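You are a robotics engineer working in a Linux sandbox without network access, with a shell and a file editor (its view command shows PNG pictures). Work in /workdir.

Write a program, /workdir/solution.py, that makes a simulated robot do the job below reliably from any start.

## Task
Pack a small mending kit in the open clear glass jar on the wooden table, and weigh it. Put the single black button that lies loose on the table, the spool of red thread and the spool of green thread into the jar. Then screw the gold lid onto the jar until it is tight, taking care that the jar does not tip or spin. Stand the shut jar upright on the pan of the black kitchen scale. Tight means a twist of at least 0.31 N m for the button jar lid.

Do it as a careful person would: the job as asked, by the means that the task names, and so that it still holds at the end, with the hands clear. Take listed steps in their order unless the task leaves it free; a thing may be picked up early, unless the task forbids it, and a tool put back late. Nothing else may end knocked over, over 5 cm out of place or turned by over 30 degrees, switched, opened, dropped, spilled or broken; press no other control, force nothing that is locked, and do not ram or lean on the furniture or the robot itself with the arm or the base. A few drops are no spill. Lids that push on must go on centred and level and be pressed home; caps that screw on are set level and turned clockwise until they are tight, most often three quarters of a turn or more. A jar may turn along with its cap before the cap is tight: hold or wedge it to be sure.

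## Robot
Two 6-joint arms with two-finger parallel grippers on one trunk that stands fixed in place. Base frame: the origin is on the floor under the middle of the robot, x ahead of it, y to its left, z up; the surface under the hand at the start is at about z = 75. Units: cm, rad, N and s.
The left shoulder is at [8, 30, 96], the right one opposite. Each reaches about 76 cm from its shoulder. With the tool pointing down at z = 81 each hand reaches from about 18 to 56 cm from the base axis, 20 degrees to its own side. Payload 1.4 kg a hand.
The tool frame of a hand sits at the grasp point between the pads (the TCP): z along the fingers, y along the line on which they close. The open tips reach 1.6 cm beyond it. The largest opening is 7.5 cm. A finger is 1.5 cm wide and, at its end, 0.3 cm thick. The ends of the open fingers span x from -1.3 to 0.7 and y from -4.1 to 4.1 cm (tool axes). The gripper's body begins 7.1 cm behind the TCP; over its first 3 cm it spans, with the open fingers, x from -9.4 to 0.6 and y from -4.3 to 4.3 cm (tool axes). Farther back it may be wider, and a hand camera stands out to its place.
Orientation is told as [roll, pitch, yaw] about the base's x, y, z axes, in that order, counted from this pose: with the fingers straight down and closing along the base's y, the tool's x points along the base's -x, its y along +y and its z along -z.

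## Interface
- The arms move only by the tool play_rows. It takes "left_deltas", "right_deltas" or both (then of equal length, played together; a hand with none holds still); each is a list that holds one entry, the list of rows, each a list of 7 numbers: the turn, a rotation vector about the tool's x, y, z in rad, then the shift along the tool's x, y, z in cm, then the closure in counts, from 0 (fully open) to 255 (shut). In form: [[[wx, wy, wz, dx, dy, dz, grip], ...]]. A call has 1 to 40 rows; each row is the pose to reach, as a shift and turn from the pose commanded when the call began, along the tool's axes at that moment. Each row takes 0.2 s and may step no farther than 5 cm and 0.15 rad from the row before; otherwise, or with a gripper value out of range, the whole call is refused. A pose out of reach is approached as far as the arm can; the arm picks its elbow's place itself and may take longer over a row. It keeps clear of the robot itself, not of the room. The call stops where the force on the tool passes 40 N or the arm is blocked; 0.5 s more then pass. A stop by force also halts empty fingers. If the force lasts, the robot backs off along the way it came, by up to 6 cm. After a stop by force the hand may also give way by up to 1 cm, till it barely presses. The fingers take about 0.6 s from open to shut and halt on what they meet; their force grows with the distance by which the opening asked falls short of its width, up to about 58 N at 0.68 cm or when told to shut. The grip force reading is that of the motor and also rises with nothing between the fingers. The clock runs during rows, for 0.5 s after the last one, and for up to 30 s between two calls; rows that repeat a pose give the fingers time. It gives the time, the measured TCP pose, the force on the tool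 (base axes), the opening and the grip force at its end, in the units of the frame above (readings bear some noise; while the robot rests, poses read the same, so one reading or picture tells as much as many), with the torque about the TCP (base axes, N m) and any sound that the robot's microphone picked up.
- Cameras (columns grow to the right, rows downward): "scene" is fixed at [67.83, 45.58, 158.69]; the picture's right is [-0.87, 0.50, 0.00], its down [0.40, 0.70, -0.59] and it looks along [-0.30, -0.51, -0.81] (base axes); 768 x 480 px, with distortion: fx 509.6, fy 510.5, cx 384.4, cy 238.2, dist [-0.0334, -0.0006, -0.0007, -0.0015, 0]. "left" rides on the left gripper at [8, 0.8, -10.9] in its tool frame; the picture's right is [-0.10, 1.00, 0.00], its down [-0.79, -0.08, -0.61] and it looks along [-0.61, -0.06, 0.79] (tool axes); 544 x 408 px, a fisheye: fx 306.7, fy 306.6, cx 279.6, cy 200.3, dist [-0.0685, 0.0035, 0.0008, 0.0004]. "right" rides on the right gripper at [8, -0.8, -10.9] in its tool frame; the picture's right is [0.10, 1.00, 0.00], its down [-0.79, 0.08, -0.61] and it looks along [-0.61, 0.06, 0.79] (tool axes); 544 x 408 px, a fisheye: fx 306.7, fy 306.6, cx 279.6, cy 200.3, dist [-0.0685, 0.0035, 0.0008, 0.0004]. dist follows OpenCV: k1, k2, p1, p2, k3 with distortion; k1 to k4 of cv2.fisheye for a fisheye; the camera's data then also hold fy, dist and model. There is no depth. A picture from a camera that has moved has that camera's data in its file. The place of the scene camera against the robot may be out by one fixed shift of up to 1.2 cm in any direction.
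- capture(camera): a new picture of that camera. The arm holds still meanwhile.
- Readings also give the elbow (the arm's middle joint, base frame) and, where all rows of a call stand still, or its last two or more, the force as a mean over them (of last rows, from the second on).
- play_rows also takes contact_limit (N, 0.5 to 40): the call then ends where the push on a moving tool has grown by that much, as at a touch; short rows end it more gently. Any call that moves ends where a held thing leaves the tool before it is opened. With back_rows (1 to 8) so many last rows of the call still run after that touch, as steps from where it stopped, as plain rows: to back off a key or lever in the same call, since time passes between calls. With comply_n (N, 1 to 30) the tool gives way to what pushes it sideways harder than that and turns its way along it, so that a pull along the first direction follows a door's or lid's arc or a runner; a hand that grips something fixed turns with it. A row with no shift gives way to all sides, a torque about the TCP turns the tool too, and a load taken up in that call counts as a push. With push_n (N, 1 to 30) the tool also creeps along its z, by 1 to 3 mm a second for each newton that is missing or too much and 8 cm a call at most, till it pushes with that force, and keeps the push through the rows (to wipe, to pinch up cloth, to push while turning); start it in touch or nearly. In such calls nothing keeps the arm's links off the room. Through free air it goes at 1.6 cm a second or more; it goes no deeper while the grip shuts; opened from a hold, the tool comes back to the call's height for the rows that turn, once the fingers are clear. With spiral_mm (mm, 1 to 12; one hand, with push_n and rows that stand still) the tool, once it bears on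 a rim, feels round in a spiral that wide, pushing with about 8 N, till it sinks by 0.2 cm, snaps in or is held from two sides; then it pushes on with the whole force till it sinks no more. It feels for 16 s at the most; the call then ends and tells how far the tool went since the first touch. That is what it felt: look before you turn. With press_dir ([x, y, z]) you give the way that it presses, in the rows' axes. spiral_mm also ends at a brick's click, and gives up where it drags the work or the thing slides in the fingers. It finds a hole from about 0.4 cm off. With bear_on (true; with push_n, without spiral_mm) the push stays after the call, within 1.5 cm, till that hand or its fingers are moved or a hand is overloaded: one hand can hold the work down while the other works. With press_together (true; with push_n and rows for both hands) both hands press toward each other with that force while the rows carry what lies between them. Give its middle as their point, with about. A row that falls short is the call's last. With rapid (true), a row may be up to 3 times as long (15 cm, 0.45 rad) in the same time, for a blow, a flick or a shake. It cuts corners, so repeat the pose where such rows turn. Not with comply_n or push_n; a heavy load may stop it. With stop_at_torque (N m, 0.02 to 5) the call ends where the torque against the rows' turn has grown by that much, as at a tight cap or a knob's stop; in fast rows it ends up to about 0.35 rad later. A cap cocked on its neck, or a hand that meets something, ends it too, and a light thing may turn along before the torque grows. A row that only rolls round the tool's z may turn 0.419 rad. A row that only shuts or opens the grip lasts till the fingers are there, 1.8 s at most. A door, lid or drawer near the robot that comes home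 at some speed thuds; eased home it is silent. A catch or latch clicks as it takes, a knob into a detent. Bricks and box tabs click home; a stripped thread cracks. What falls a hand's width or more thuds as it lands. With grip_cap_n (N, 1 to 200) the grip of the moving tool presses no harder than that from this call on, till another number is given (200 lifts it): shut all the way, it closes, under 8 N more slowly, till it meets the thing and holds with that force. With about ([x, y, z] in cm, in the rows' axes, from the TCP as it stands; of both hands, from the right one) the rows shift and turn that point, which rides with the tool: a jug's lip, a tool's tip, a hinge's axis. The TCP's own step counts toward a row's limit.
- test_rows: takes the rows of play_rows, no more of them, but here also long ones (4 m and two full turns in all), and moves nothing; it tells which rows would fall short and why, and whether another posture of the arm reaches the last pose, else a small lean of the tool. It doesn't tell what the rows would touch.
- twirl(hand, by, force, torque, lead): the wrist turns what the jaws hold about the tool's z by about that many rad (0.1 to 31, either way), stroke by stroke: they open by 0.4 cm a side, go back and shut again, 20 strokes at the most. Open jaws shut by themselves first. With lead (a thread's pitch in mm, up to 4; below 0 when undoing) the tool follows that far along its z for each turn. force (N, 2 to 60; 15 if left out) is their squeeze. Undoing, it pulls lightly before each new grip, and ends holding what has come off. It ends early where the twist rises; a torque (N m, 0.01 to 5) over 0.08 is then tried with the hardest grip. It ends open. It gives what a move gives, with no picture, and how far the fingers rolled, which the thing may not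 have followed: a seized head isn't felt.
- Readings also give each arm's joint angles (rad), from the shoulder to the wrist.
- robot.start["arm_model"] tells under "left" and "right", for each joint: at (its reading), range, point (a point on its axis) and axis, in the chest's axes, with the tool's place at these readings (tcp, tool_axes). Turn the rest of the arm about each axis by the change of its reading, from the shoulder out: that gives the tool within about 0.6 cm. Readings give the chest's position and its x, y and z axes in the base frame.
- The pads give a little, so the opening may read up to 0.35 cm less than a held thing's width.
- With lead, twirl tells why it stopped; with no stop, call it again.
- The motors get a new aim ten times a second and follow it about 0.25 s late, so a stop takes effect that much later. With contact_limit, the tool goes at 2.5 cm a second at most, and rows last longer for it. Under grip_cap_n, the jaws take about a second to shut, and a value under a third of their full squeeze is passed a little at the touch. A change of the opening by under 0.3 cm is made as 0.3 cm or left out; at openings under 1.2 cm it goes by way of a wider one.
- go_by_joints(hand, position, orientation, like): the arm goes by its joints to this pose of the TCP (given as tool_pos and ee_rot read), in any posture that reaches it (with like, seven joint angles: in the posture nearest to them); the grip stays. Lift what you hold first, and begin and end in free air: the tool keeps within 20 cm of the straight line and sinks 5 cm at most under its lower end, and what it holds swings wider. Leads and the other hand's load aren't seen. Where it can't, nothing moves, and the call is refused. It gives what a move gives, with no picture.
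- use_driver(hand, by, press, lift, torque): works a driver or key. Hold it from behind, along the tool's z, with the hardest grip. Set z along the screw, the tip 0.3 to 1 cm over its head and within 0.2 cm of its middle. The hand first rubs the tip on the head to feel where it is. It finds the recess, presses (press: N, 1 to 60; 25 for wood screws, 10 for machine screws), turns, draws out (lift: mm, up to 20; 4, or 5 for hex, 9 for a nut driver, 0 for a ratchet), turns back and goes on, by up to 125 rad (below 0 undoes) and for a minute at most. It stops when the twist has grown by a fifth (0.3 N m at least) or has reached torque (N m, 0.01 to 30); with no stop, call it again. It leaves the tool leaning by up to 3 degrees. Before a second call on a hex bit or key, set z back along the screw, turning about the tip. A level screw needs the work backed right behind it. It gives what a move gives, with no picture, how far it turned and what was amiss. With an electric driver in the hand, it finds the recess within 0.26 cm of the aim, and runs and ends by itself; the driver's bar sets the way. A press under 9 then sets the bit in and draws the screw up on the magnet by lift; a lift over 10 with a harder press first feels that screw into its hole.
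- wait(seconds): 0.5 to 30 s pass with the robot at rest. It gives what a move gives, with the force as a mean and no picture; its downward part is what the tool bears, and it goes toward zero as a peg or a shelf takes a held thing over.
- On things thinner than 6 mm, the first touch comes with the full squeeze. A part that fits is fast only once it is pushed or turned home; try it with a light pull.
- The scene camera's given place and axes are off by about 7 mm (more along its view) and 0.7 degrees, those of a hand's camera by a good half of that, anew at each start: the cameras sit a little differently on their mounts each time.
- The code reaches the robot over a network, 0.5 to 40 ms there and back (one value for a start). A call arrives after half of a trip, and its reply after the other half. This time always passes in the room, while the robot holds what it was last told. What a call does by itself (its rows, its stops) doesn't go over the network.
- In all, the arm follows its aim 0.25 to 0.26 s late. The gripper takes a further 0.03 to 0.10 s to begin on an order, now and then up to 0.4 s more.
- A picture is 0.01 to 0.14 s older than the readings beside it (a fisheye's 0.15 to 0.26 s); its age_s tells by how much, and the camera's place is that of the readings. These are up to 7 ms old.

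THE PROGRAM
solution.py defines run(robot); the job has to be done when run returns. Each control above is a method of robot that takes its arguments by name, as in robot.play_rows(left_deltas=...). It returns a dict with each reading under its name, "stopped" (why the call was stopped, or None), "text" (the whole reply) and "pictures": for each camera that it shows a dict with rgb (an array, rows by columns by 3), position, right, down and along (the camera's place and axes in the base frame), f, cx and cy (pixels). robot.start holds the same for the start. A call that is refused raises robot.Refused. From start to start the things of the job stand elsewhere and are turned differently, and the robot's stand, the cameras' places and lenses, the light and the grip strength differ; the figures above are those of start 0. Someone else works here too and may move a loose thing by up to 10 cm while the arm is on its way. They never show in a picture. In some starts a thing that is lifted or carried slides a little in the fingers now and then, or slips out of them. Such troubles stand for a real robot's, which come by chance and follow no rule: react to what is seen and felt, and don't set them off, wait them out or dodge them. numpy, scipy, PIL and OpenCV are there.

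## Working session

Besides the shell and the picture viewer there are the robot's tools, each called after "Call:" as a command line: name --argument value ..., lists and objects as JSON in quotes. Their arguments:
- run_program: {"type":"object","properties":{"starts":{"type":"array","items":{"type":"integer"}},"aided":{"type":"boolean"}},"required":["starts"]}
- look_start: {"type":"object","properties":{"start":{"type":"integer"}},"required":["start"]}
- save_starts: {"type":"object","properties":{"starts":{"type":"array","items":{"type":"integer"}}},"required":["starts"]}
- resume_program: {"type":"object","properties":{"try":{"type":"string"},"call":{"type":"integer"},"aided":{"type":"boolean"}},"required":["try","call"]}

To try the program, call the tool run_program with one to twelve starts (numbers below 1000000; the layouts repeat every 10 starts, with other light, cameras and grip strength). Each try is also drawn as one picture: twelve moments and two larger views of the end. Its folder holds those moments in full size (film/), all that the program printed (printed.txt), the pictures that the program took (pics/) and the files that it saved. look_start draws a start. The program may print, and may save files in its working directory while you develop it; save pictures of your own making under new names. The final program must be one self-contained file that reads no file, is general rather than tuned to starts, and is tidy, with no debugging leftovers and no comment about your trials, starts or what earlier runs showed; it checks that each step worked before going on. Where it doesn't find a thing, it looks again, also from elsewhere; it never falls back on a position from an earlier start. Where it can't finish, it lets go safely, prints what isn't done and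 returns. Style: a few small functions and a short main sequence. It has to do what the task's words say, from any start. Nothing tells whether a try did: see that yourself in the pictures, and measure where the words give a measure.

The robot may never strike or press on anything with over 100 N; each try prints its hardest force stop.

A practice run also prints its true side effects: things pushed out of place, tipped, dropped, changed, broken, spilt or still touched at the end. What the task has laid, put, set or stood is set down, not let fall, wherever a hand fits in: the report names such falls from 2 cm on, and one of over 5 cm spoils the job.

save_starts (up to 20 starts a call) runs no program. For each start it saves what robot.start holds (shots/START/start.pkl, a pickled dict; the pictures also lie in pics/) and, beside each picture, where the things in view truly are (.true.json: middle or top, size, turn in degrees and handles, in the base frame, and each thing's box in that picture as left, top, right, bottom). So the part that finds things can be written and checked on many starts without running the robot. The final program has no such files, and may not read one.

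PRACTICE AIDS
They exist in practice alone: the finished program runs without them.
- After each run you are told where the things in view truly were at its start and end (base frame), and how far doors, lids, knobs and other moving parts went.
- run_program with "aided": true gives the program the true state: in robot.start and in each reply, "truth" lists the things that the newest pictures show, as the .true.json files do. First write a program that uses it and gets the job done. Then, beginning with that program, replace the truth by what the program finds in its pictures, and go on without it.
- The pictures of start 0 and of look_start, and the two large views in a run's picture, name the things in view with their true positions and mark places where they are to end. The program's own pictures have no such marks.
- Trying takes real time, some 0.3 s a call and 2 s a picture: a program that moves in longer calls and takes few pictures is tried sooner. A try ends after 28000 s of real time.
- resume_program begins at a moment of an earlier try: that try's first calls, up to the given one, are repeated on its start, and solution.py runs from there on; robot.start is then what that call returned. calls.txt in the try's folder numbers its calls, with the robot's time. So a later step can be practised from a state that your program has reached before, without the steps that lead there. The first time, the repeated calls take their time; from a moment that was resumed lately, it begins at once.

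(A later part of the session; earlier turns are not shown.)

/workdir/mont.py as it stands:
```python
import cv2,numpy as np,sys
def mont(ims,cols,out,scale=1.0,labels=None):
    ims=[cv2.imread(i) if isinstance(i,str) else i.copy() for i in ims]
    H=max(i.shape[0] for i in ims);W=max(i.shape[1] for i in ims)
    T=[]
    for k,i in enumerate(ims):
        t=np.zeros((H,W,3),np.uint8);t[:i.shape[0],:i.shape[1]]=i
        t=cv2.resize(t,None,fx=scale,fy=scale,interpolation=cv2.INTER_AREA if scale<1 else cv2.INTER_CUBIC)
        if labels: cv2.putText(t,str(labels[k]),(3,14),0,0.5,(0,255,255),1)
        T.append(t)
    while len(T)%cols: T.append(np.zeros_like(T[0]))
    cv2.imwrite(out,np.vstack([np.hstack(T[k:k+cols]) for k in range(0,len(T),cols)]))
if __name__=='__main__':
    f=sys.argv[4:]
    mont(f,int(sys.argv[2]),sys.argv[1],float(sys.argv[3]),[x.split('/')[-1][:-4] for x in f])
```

Call:
run_program --starts '[500,511,522,533,544,555,566,577,588,599]' --aided false

```text
start 500: the program ran to its end; ended at 376 s after 286 calls; force stops 0; side effects: none; picture: runs/045_start500/film.png
truly, at the start (base frame, cm): button middle [29.3, -6.5, 75.2], turned 44.0 degrees; button jar middle [43.1, 1.0, 79.9], turned -104.0 degrees; thread spool middle [47.7, -27.2, 77.1], turned 169.0 degrees; thread spool middle [38.0, -19.4, 77.1], turned -147.0 degrees; kitchen scale pan top [69.8, 4.8, 76.8], turned -96.0 degrees; button middle [53.7, 24.0, 76.6], turned 116.0 degrees; button middle [54.3, 25.1, 76.2], turned 5.0 degrees; button middle [53.7, 24.0, 75.9], turned 180.0 degrees; button dish middle [55.0, 24.0, 77.1], turned -180.0 degrees; button middle [54.3, 22.9, 76.2], turned -69.0 degrees; button middle [55.7, 25.1, 76.6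], turned 79.0 degrees; button middle [55.7, 22.9, 76.6], turned 42.0 degrees; button middle [56.3, 24.0, 76.2], turned -32.0 degrees; blank card middle [55.0, -38.0, 75.0], turned -102.0 degrees; blank card middle [56.2, -23.5, 75.0], turned -71.0 degrees; button jar lid middle [41.0, 10.0, 75.7], turned -180.0 degrees
truly, at the end (base frame, cm): button middle [68.9, 6.6, 77.4], turned -111.0 degrees; button jar middle [69.6, 4.7, 81.7], turned -84.0 degrees; thread spool middle [69.1, 3.8, 79.3], turned -141.0 degrees; thread spool middle [70.0, 5.4, 83.6], turned -97.0 degrees; kitchen scale pan top [69.8, 4.8, 76.8], turned -96.0 degrees; button middle [53.7, 24.0, 76.6], turned 116.0 degrees; blank card middle [55.0, -38.0, 75.0], turned -102.0 degrees; button middle [54.3, 25.1, 76.2], turned 5.0 degrees; button dish middle [55.0, 24.0, 77.1], turned -180.0 degrees; button middle [54.3, 22.9, 76.2], turned -69.0 degrees; button middle [55.7, 25.1, 76.6], turned 79.0 degrees; glue stick middle [57.0, -50.0, 79.8], turned -180.0 degrees; button middle [55.7, 22.9, 76.6], turned 42.0 degrees; button middle [56.3, 24.0, 76.2], turned -32.0 degrees; blank card middle [56.2, -23.5, 75.0], turned -71.0 degrees; plotter pen middle [56.7, -56.4, 75.8], turned -103.0 degrees
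truly, parts that move: kitchen scale tare button slides from 0 (shut) to 2 (open) mm: -0 at the start, -0 to -0 on the way, -0 at the end; label printer power button slides from 0 (shut) to 2 (open) mm: -0 at the start, -0 to -0 on the way, -0 at the end
The lid takes a twist of 0.49 N m after 272 degrees.

start 511: the program ran to its end; ended at 388 s after 292 calls; force stops 0; side effects: none; picture: runs/045_start511/film.png
truly, at the start (base frame, cm): button middle [28.6, -16.9, 75.2], turned 157.0 degrees; button jar middle [40.7, 0.9, 79.9], turned 133.0 degrees; thread spool middle [47.1, -18.0, 77.1], turned 128.0 degrees; thread spool middle [29.6, -23.9, 77.1], turned 110.0 degrees; kitchen scale pan top [69.8, 14.8, 76.8], turned -96.0 degrees; button jar lid middle [41.0, 20.0, 75.7], turned -180.0 degrees; button middle [53.7, 34.0, 76.6], turned 116.0 degrees; button middle [53.7, 34.0, 75.9], turned 180.0 degrees; button middle [54.3, 32.9, 76.2], turned -69.0 degrees; button dish middle [55.0, 34.0, 77.1], turned -180.0 degrees; button middle [54.3, 35.1, 76.2], turned 5.0 degrees; button middle [55.7, 32.9, 76.6], turned 42.0 degrees; blank card middle [55.0, -28.0, 75.0], turned -102.0 degrees; button middle [55.7, 35.1, 76.6], turned 79.0 degrees; button middle [55.7, 35.1, 75.9], turned -106.0 degrees; button middle [56.3, 34.0, 76.2], turned -32.0 degrees
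truly, at the end (base frame, cm): button middle [70.9, 16.7, 77.4], turned 146.0 degrees; button jar middle [69.8, 15.0, 81.7], turned 159.0 degrees; thread spool middle [70.6, 13.5, 79.3], turned 148.0 degrees; thread spool middle [68.8, 16.3, 79.6], turned -65.0 degrees; kitchen scale pan top [69.8, 14.8, 76.8], turned -96.0 degrees; button middle [53.7, 34.0, 76.6], turned 116.0 degrees; button middle [54.3, 35.1, 76.2], turned 5.0 degrees; button middle [54.3, 32.9, 76.2], turned -69.0 degrees; button dish middle [55.0, 34.0, 77.1], turned -180.0 degrees; glue stick middle [57.0, -40.0, 79.8], turned -180.0 degrees; button middle [55.7, 35.1, 76.6], turned 79.0 degrees; button middle [55.7, 32.9, 76.6], turned 42.0 degrees; button middle [55.7, 35.1, 75.9], turned -106.0 degrees; button middle [56.3, 34.0, 76.2], turned -32.0 degrees; blank card middle [55.0, -28.0, 75.0], turned -102.0 degrees; plotter pen middle [56.7, -46.4, 75.8], turned -103.0 degrees
truly, parts that move: kitchen scale tare button slides from 0 (shut) to 2 (open) mm: -0 at the start, -0 to -0 on the way, -0 at the end; label printer power button slides from 0 (shut) to 2 (open) mm: -0 at the start, -0 to -0 on the way, -0 at the end
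Setback: the lid does not go onto the neck.
The lid takes a twist of 0.52 N m after 268 degrees.

start 522: the program ran to its end; ended at 421 s after 394 calls; force stops 0; side effects: none; picture: runs/045_start522/film.png
truly, at the start (base frame, cm): button middle [22.4, -21.6, 75.2], turned 33.0 degrees; button jar middle [41.3, -12.4, 79.9], turned 83.0 degrees; thread spool middle [27.6, -9.9, 77.1], turned -178.0 degrees; thread spool middle [30.9, -25.8, 77.1], turned -11.0 degrees; kitchen scale pan top [64.8, 4.8, 76.8], turned -96.0 degrees; button middle [48.7, 24.0, 76.6], turned 116.0 degrees; button middle [49.3, 25.1, 76.2], turned 5.0 degrees; button middle [48.7, 24.0, 75.9], turned 180.0 degrees; button dish middle [50.0, 24.0, 77.1], turned -180.0 degrees; button middle [50.7, 25.1, 76.6], turned 79.0 degrees; button middle [49.3, 22.9, 76.2], turned -69.0 degrees; button middle [50.7, 22.9, 76.6], turned 42.0 degrees; button middle [51.3, 24.0, 76.2], turned -32.0 degrees; blank card middle [50.0, -38.0, 75.0], turned -102.0 degrees; blank card middle [51.2, -23.5, 75.0], turned -71.0 degrees; button jar lid middle [36.0, 10.0, 75.7], turned -180.0 degrees
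truly, at the end (base frame, cm): button middle [65.1, 2.6, 77.4], turned 114.0 degrees; button jar middle [64.6, 3.8, 81.7], turned 112.0 degrees; thread spool middle [63.9, 5.2, 79.3], turned 179.0 degrees; thread spool middle [65.1, 3.4, 83.5], turned 11.0 degrees; kitchen scale pan top [64.8, 4.8, 76.8], turned -96.0 degrees; button middle [48.7, 24.0, 76.6], turned 116.0 degrees; button middle [49.3, 25.1, 76.2], turned 5.0 degrees; glue stick middle [52.0, -50.0, 79.8], turned -180.0 degrees; blank card middle [50.0, -38.0, 75.0], turned -102.0 degrees; button dish middle [50.0, 24.0, 77.1], turned -180.0 degrees; button middle [49.3, 22.9, 76.2], turned -69.0 degrees; button middle [50.7, 25.1, 76.6], turned 79.0 degrees; button middle [50.7, 22.9, 76.6], turned 42.0 degrees; button middle [51.3, 24.0, 76.2], turned -32.0 degrees; plotter pen middle [51.7, -56.4, 75.8], turned -103.0 degrees; blank card middle [51.2, -23.5, 75.0], turned -71.0 degrees
truly, parts that move: kitchen scale tare button slides from 0 (shut) to 2 (open) mm: -0 at the start, -0 to -0 on the way, -0 at the end; label printer power button slides from 0 (shut) to 2 (open) mm: -0 at the start, -0 to -0 on the way, -0 at the end
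Setback: the fingers missed the button.
Setback: the button keeps moving.
Setback: the right hand fell short of its goal.
The lid takes a twist of 0.57 N m after 280 degrees.

start 533: the program ran to its end; ended at 352 s after 264 calls; force stops 0; side effects: none; picture: runs/045_start533/film.png
truly, at the start (base frame, cm): button middle [19.1, -1.9, 75.2], turned -65.0 degrees; button jar middle [37.2, 3.3, 79.9], turned -161.0 degrees; thread spool middle [35.5, -12.1, 77.1], turned -161.0 degrees; thread spool middle [35.0, -27.3, 77.1], turned -86.0 degrees; kitchen scale pan top [64.8, 14.8, 76.8], turned -96.0 degrees; button middle [48.7, 34.0, 76.6], turned 116.0 degrees; button middle [49.3, 32.9, 76.2], turned -69.0 degrees; button middle [48.7, 34.0, 75.9], turned 180.0 degrees; button dish middle [50.0, 34.0, 77.1], turned -180.0 degrees; button jar lid middle [36.0, 20.0, 75.7], turned -180.0 degrees; blank card middle [50.0, -28.0, 75.0], turned -102.0 degrees; button middle [49.3, 35.1, 76.2], turned 5.0 degrees; button middle [50.7, 32.9, 76.6], turned 42.0 degrees; button middle [50.7, 35.1, 76.6], turned 79.0 degrees; button middle [51.3, 34.0, 76.2], turned -32.0 degrees; glue stick middle [52.0, -40.0, 79.8], turned -180.0 degrees
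truly, at the end (base frame, cm): button middle [65.5, 15.3, 77.4], turned -68.0 degrees; button jar middle [64.8, 14.6, 81.7], turned -140.0 degrees; thread spool middle [64.7, 13.1, 79.5], turned -50.0 degrees; thread spool middle [64.8, 15.1, 83.8], turned -19.0 degrees; kitchen scale pan top [64.8, 14.8, 76.8], turned -96.0 degrees; button middle [48.7, 34.0, 76.6], turned 116.0 degrees; glue stick middle [52.0, -40.0, 79.8], turned -180.0 degrees; button middle [49.3, 35.1, 76.2], turned 5.0 degrees; button middle [49.3, 32.9, 76.2], turned -69.0 degrees; button dish middle [50.0, 34.0, 77.1], turned -180.0 degrees; button middle [50.7, 35.1, 76.6], turned 79.0 degrees; button middle [50.7, 32.9, 76.6], turned 42.0 degrees; button middle [51.3, 34.0, 76.2], turned -32.0 degrees; blank card middle [50.0, -28.0, 75.0], turned -102.0 degrees; plotter pen middle [51.7, -46.4, 75.8], turned -103.0 degrees; plotter pen middle [52.9, -54.6, 75.8], turned 96.0 degrees
truly, parts that move: kitchen scale tare button slides from 0 (shut) to 2 (open) mm: -0 at the start, -0 to -0 on the way, -0 at the end; label printer power button slides from 0 (shut) to 2 (open) mm: -0 at the start, -0 to -0 on the way, -0 at the end
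The lid takes a twist of 0.54 N m after 272 degrees.

start 544: the program ran to its end; ended at 358 s after 266 calls; force stops 0; side effects: none; picture: runs/045_start544/film.png
truly, at the start (base frame, cm): button middle [37.1, -3.4, 75.2], turned -117.0 degrees; button jar middle [40.3, -10.2, 79.9], turned 172.0 degrees; thread spool middle [37.5, -20.5, 77.1], turned 94.0 degrees; thread spool middle [47.5, -20.5, 77.1], turned -18.0 degrees; kitchen scale pan top [69.8, 9.8, 76.8], turned -96.0 degrees; button middle [53.7, 29.0, 76.6], turned 116.0 degrees; button middle [53.7, 29.0, 75.9], turned 180.0 degrees; button middle [54.3, 30.1, 76.2], turned 5.0 degrees; button middle [54.3, 27.9, 76.2], turned -69.0 degrees; button dish middle [55.0, 29.0, 77.1], turned -180.0 degrees; button jar lid middle [41.0, 15.0, 75.7], turned -180.0 degrees; button middle [55.7, 30.1, 76.6], turned 79.0 degrees; button middle [55.7, 27.9, 76.6], turned 42.0 degrees; blank card middle [55.0, -33.0, 75.0], turned -102.0 degrees; button middle [56.3, 29.0, 76.2], turned -32.0 degrees; glue stick middle [57.0, -45.0, 79.8], turned -180.0 degrees
truly, at the end (base frame, cm): button jar middle [70.0, 10.0, 81.7], turned -152.0 degrees; thread spool middle [69.2, 11.4, 79.6], turned -160.0 degrees; thread spool middle [70.2, 9.6, 83.8], turned 35.0 degrees; kitchen scale pan top [69.8, 9.8, 76.8], turned -96.0 degrees; button middle [53.7, 29.0, 76.6], turned 116.0 degrees; button middle [54.3, 30.1, 76.2], turned 5.0 degrees; button dish middle [55.0, 29.0, 77.1], turned -180.0 degrees; button middle [54.3, 27.9, 76.2], turned -69.0 degrees; button middle [55.7, 30.1, 76.6], turned 79.0 degrees; button middle [55.7, 27.9, 76.6], turned 42.0 degrees; glue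 stick middle [57.0, -45.0, 79.8], turned -180.0 degrees; blank card middle [55.0, -33.0, 75.0], turned -102.0 degrees; button middle [56.3, 29.0, 76.2], turned -32.0 degrees; plotter pen middle [56.7, -51.4, 75.8], turned -103.0 degrees; blank card middle [56.2, -18.5, 75.0], turned -71.0 degrees
truly, parts that move: kitchen scale tare button slides from 0 (shut) to 2 (open) mm: -0 at the start, -0 to -0 on the way, -0 at the end
The lid takes a twist of 0.58 N m after 268 degrees.

start 555: the program ran to its end; ended at 363 s after 266 calls; force stops 0; side effects: none; picture: runs/045_start555/film.png
truly, at the start (base frame, cm): button middle [33.3, -20.7, 75.2], turned 94.0 degrees; button jar middle [35.5, -8.7, 79.9], turned 22.0 degrees; thread spool middle [49.5, -30.0, 77.1], turned -13.0 degrees; thread spool middle [31.6, -28.4, 77.1], turned -12.0 degrees; kitchen scale pan top [74.8, 4.8, 76.8], turned -96.0 degrees; button middle [58.7, 24.0, 76.6], turned 116.0 degrees; button middle [59.3, 25.1, 76.2], turned 5.0 degrees; button dish middle [60.0, 24.0, 77.1], turned -180.0 degrees; button middle [59.3, 22.9, 76.2], turned -69.0 degrees; button jar lid middle [46.0, 10.0, 75.7], turned -180.0 degrees; button middle [60.7, 25.1, 76.6], turned 79.0 degrees; blank card middle [60.0, -38.0, 75.0], turned -102.0 degrees; button middle [60.7, 25.1, 75.9], turned -106.0 degrees; button middle [60.7, 22.9, 76.6], turned 42.0 degrees; blank card middle [61.2, -23.5, 75.0], turned -71.0 degrees; button middle [61.3, 24.0, 76.2], turned -32.0 degrees
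truly, at the end (base frame, cm): button middle [71.1, 5.6, 77.4], turned 93.0 degrees; button jar middle [71.7, 6.4, 81.7], turned 48.0 degrees; thread spool middle [71.0, 7.7, 79.5], turned 58.0 degrees; thread spool middle [71.5, 5.8, 83.8], turned 47.0 degrees; kitchen scale pan top [74.8, 4.8, 76.8], turned -96.0 degrees; button middle [58.7, 24.0, 76.6], turned 116.0 degrees; button middle [59.3, 25.1, 76.2], turned 5.0 degrees; button dish middle [60.0, 24.0, 77.1], turned -180.0 degrees; blank card middle [60.0, -38.0, 75.0], turned -102.0 degrees; button middle [59.3, 22.9, 76.2], turned -69.0 degrees; button middle [60.7, 25.1, 76.6], turned 79.0 degrees; button middle [60.7, 25.1, 75.9], turned -106.0 degrees; button middle [60.7, 22.9, 76.6], turned 42.0 degrees; glue stick middle [62.0, -50.0, 79.8], turned -180.0 degrees; button middle [61.3, 24.0, 76.2], turned -32.0 degrees
truly, parts that move: kitchen scale tare button slides from 0 (shut) to 2 (open) mm: -0 at the start, -0 to -0 on the way, -0 at the end
The lid takes a twist of 0.60 N m after 272 degrees.

start 566: the program ran to its end; ended at 359 s after 271 calls; force stops 0; side effects: none; picture: runs/045_start566/film.png
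truly, at the start (base frame, cm): button middle [31.7, -18.6, 75.2], turned -17.0 degrees; button jar middle [37.0, 4.4, 79.9], turned 114.0 degrees; thread spool middle [33.1, -7.2, 77.1], turned 119.0 degrees; thread spool middle [43.6, -24.5, 77.1], turned -92.0 degrees; kitchen scale pan top [69.8, 14.8, 76.8], turned -96.0 degrees; button jar lid middle [41.0, 20.0, 75.7], turned -180.0 degrees; button middle [53.7, 34.0, 76.6], turned 116.0 degrees; button middle [53.7, 34.0, 75.9], turned 180.0 degrees; button middle [54.3, 32.9, 76.2], turned -69.0 degrees; button dish middle [55.0, 34.0, 77.1], turned -180.0 degrees; button middle [54.3, 35.1, 76.2], turned 5.0 degrees; button middle [55.7, 32.9, 76.6], turned 42.0 degrees; blank card middle [55.0, -28.0, 75.0], turned -102.0 degrees; button middle [55.7, 35.1, 76.6], turned 79.0 degrees; button middle [55.7, 35.1, 75.9], turned -106.0 degrees; button middle [56.3, 34.0, 76.2], turned -32.0 degrees
truly, at the end (base frame, cm): button middle [68.9, 14.4, 77.4], turned 31.0 degrees; button jar middle [69.6, 14.5, 81.7], turned 135.0 degrees; thread spool middle [69.1, 13.6, 79.7], turned 139.0 degrees; thread spool middle [70.2, 15.0, 83.9], turned -57.0 degrees; kitchen scale pan top [69.8, 14.8, 76.8], turned -96.0 degrees; button middle [53.7, 34.0, 76.6], turned 116.0 degrees; button middle [54.3, 35.1, 76.2], turned 5.0 degrees; button middle [54.3, 32.9, 76.2], turned -69.0 degrees; button dish middle [55.0, 34.0, 77.1], turned -180.0 degrees; glue stick middle [57.0, -40.0, 79.8], turned -180.0 degrees; button middle [55.7, 35.1, 76.6], turned 79.0 degrees; button middle [55.7, 32.9, 76.6], turned 42.0 degrees; button middle [55.7, 35.1, 75.9], turned -106.0 degrees; button middle [56.3, 34.0, 76.2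], turned -32.0 degrees; blank card middle [55.0, -28.0, 75.0], turned -102.0 degrees; plotter pen middle [56.7, -46.4, 75.8], turned -103.0 degrees
truly, parts that move: kitchen scale tare button slides from 0 (shut) to 2 (open) mm: -0 at the start, -0 to -0 on the way, -0 at the end; label printer power button slides from 0 (shut) to 2 (open) mm: -0 at the start, -0 to -0 on the way, -0 at the end
The lid takes a twist of 0.48 N m after 264 degrees.

start 577: the program ran to its end; ended at 376 s after 279 calls; force stops 0; side effects: none; picture: runs/045_start577/film.png
truly, at the start (base frame, cm): button middle [37.6, -11.6, 75.2], turned 77.0 degrees; button jar middle [37.8, -3.5, 79.9], turned -36.0 degrees; thread spool middle [47.6, -23.9, 77.1], turned 75.0 degrees; thread spool middle [40.9, -33.7, 77.1], turned 75.0 degrees; kitchen scale pan top [74.8, 4.8, 76.8], turned -96.0 degrees; button middle [58.7, 24.0, 76.6], turned 116.0 degrees; button middle [59.3, 25.1, 76.2], turned 5.0 degrees; button dish middle [60.0, 24.0, 77.1], turned -180.0 degrees; button middle [59.3, 22.9, 76.2], turned -69.0 degrees; button jar lid middle [46.0, 10.0, 75.7], turned -180.0 degrees; button middle [60.7, 25.1, 76.6], turned 79.0 degrees; button middle [60.7, 22.9, 76.6], turned 42.0 degrees; button middle [60.7, 22.9, 75.9], turned -143.0 degrees; blank card middle [60.0, -38.0, 75.0], turned -102.0 degrees; button middle [61.3, 24.0, 76.2], turned -32.0 degrees; blank card middle [61.2, -23.5, 75.0], turned -71.0 degrees
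truly, at the end (base frame, cm): button middle [71.6, 3.8, 77.4], turned 178.0 degrees; button jar middle [72.6, 5.6, 81.7], turned -12.0 degrees; thread spool middle [73.2, 6.2, 78.6], turned 40.0 degrees; thread spool middle [72.3, 5.1, 79.7], turned 169.0 degrees; kitchen scale pan top [74.8, 4.8, 76.8], turned -96.0 degrees; button middle [58.7, 24.0, 76.6], turned 116.0 degrees; button middle [59.3, 25.1, 76.2], turned 5.0 degrees; button dish middle [60.0, 24.0, 77.1], turned -180.0 degrees; button middle [59.3, 22.9, 76.2], turned -69.0 degrees; button middle [60.7, 25.1, 76.6], turned 79.0 degrees; blank card middle [60.0, -38.0, 75.0], turned -102.0 degrees; button middle [60.7, 22.9, 76.6], turned 42.0 degrees; button middle [60.7, 22.9, 75.9], turned -143.0 degrees
truly, parts that move: kitchen scale tare button slides from 0 (shut) to 2 (open) mm: -0 at the start, -0 to -0 on the way, -0 at the end; label printer power button slides from 0 (shut) to 2 (open) mm: -0 at the start, -0 to -0 on the way, -0 at the end
The lid takes a twist of 0.54 N m after 268 degrees.

start 588: the program ran to its end; ended at 392 s after 449 calls; force stops 0; side effects: none; picture: runs/045_start588/film.png
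truly, at the start (base frame, cm): button middle [22.0, 7.5, 75.2], turned 132.0 degrees; button jar middle [35.1, 6.7, 79.9], turned -80.0 degrees; thread spool middle [31.7, -23.3, 77.1], turned -35.0 degrees; thread spool middle [22.4, -17.2, 77.1], turned -28.0 degrees; kitchen scale pan top [64.8, 14.8, 76.8], turned -96.0 degrees; button middle [48.7, 34.0, 76.6], turned 116.0 degrees; button middle [49.3, 32.9, 76.2], turned -69.0 degrees; button middle [48.7, 34.0, 75.9], turned 180.0 degrees; button dish middle [50.0, 34.0, 77.1], turned -180.0 degrees; button middle [49.3, 35.1, 76.2], turned 5.0 degrees; button jar lid middle [36.0, 20.0, 75.7], turned -180.0 degrees; button middle [50.7, 32.9, 76.6], turned 42.0 degrees; blank card middle [50.0, -28.0, 75.0], turned -102.0 degrees; button middle [50.7, 35.1, 76.6], turned 79.0 degrees; button middle [51.3, 34.0, 76.2], turned -32.0 degrees; glue stick middle [52.0, -40.0, 79.8], turned -180.0 degrees
truly, at the end (base frame, cm): button middle [64.4, 14.3, 77.4], turned -155.0 degrees; button jar middle [64.2, 14.5, 81.7], turned -61.0 degrees; thread spool middle [65.0, 12.9, 79.7], turned 38.0 degrees; thread spool middle [63.9, 14.9, 83.8], turned 17.0 degrees; kitchen scale pan top [64.8, 14.8, 76.8], turned -96.0 degrees; button middle [48.7, 34.0, 76.6], turned 116.0 degrees; glue stick middle [52.0, -40.0, 79.8], turned -180.0 degrees; button middle [49.3, 35.1, 76.2], turned 5.0 degrees; button middle [49.3, 32.9, 76.2], turned -69.0 degrees; button dish middle [50.0, 34.0, 77.1], turned -180.0 degrees; button middle [50.7, 35.1, 76.6], turned 79.0 degrees; button middle [50.7, 32.9, 76.6], turned 42.0 degrees; button middle [51.3, 34.0, 76.2], turned -32.0 degrees; blank card middle [50.0, -28.0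, 75.0], turned -102.0 degrees; plotter pen middle [51.7, -46.4, 75.8], turned -103.0 degrees; plotter pen middle [52.9, -54.6, 75.8], turned 96.0 degrees
truly, parts that move: kitchen scale tare button slides from 0 (shut) to 2 (open) mm: -0 at the start, -0 to -0 on the way, -0 at the end; label printer power button slides from 0 (shut) to 2 (open) mm: -0 at the start, -0 to -0 on the way, -0 at the end
Setback: the lid does not go onto the neck.
The lid takes a twist of 0.53 N m after 272 degrees.

start 599: the program ran to its end; ended at 378 s after 296 calls; force stops 0; side effects: none; picture: runs/045_start599/film.png
truly, at the start (base frame, cm): button middle [28.3, 1.9, 75.2], turned -17.0 degrees; button jar middle [47.1, -2.9, 79.9], turned 115.0 degrees; thread spool middle [35.5, -20.1, 77.1], turned 89.0 degrees; thread spool middle [23.1, -26.9, 77.1], turned 86.0 degrees; kitchen scale pan top [69.8, 9.8, 76.8], turned -96.0 degrees; button middle [53.7, 29.0, 76.6], turned 116.0 degrees; button middle [53.7, 29.0, 75.9], turned 180.0 degrees; button middle [54.3, 30.1, 76.2], turned 5.0 degrees; button middle [54.3, 27.9, 76.2], turned -69.0 degrees; button dish middle [55.0, 29.0, 77.1], turned -180.0 degrees; button jar lid middle [41.0, 15.0, 75.7], turned -180.0 degrees; button middle [55.7, 30.1, 76.6], turned 79.0 degrees; button middle [55.7, 27.9, 76.6], turned 42.0 degrees; blank card middle [55.0, -33.0, 75.0], turned -102.0 degrees; button middle [56.3, 29.0, 76.2], turned -32.0 degrees; glue stick middle [57.0, -45.0, 79.8], turned -180.0 degrees
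truly, at the end (base frame, cm): button middle [71.6, 8.5, 77.4], turned 147.0 degrees; button jar middle [69.7, 9.5, 81.7], turned 146.0 degrees; thread spool middle [69.1, 9.8, 79.1], turned 93.0 degrees; thread spool middle [69.5, 8.4, 81.7], turned 111.0 degrees; kitchen scale pan top [69.8, 9.8, 76.8], turned -96.0 degrees; button middle [53.7, 29.0, 76.6], turned 116.0 degrees; button middle [54.3, 30.1, 76.2], turned 5.0 degrees; glue stick middle [57.0, -45.0, 79.8], turned -180.0 degrees; button middle [54.3, 27.9, 76.2], turned -69.0 degrees; button dish middle [55.0, 29.0, 77.1], turned -180.0 degrees; blank card middle [55.0, -33.0, 75.0], turned -102.0 degrees; button middle [55.7, 30.1, 76.6], turned 79.0 degrees; button middle [55.7, 27.9, 76.6], turned 42.0 degrees; button middle [56.3, 29.0, 76.2], turned -32.0 degrees; plotter pen middle [56.7, -51.4, 75.8], turned -103.0 degrees; blank card middle [56.2, -18.5, 75.0], turned -71.0 degrees
truly, parts that move: kitchen scale tare button slides from 0 (shut) to 2 (open) mm: -0 at the start, -0 to -0 on the way, -0 at the end; label printer power button slides from 0 (shut) to 2 (open) mm: -0 at the start, -0 to -0 on the way, -0 at the end
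The lid takes a twist of 0.47 N m after 268 degrees.
```

```bash
cd /workdir; mkdir -p v; python3 ends.py 045; cmp solution.py runs/045_start500/solution.py && echo same file; F=$(ls runs/045_start522/pics/*_right.png | sed -n 4,9p); echo $F; python3 mont.py v/b.png 3 0.7 $F
```

```text
same file
runs/045_start522/pics/038_right.png runs/045_start522/pics/050_right.png runs/045_start522/pics/069_right.png runs/045_start522/pics/120_right.png runs/045_start522/pics/155_right.png runs/045_start522/pics/186_right.png
```

View /workdir/v/a.png

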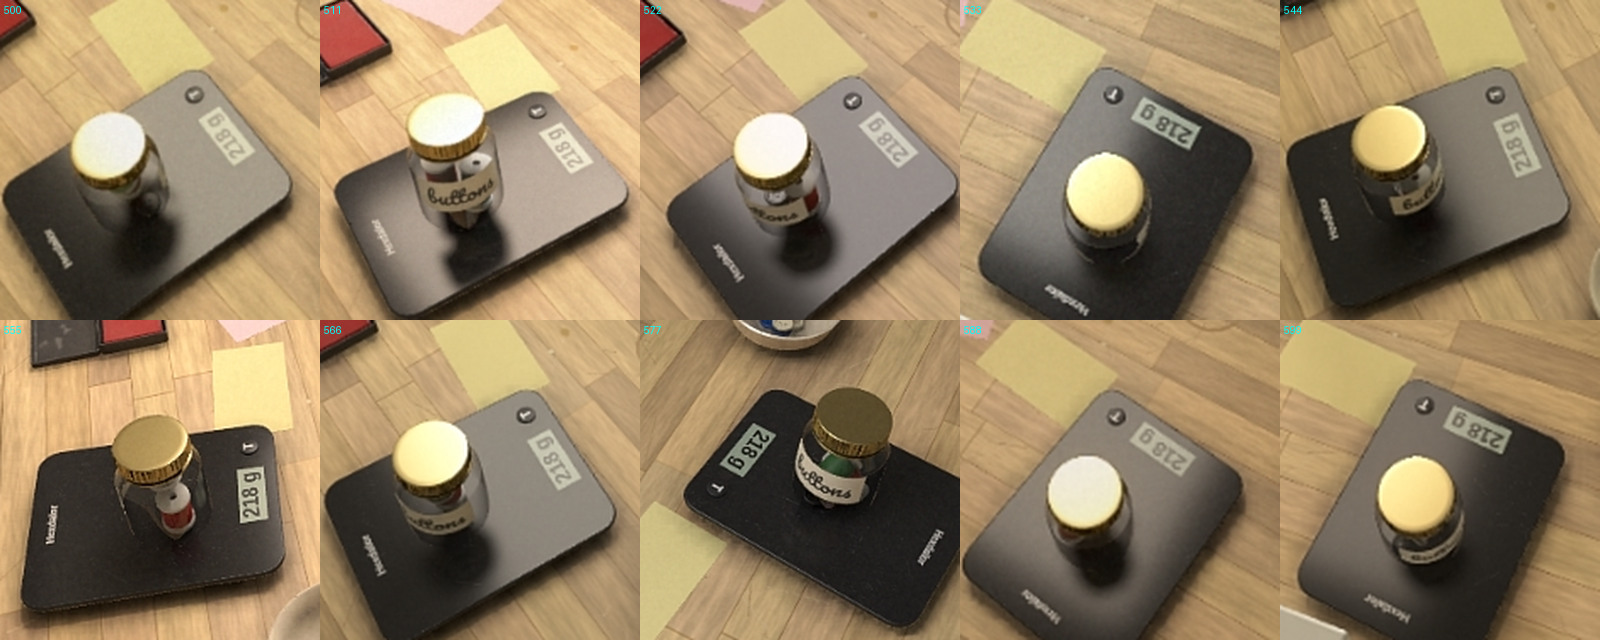

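View /workdir/v/b.png

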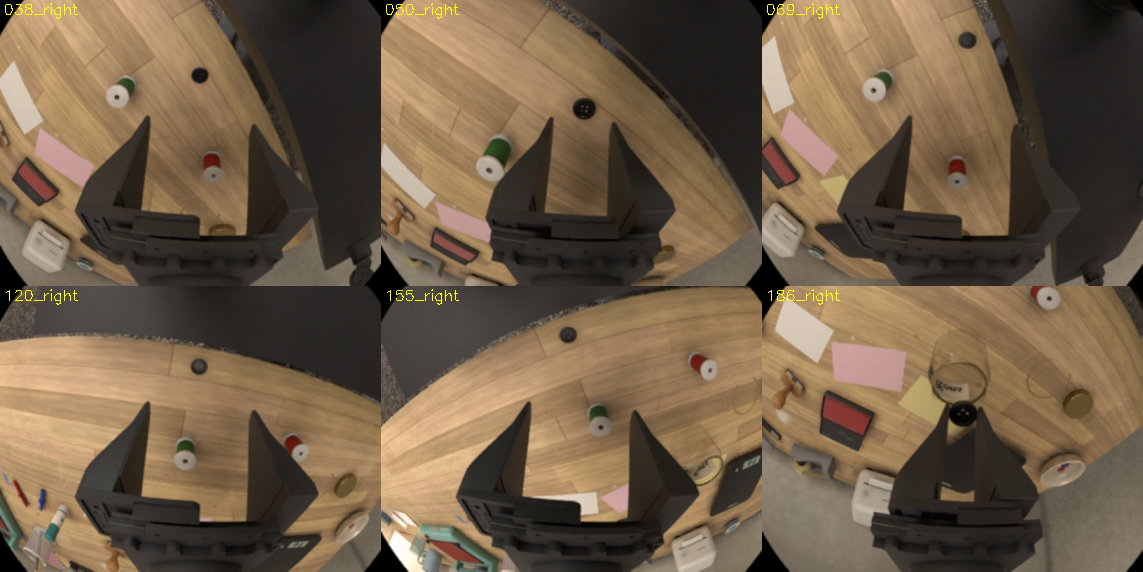

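```bash
cd /workdir && F=$(ls runs/045_start544/pics/*_right.png | sed -n '7,8p;11p'); python3 mont.py v/b.png 3 0.9 $F; wc -l solution.py; grep -nE "open\(|np\.load|imread|pickle" solution.py | grep -vE "\.open\(|def open"; grep -n "^import\|^from" solution.py
```

```text
1188 solution.py
7:from contextlib import suppress
8:from functools import partial
10:import cv2
11:import numpy as np
12:from scipy.optimize import minimize
13:from scipy.spatial.transform import Rotation
```

View /workdir/v/b.png

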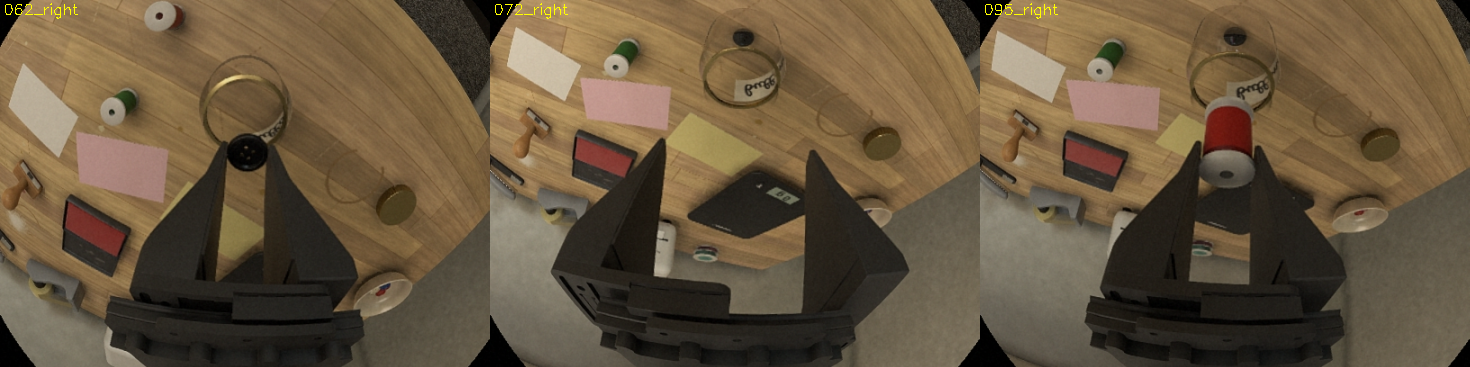

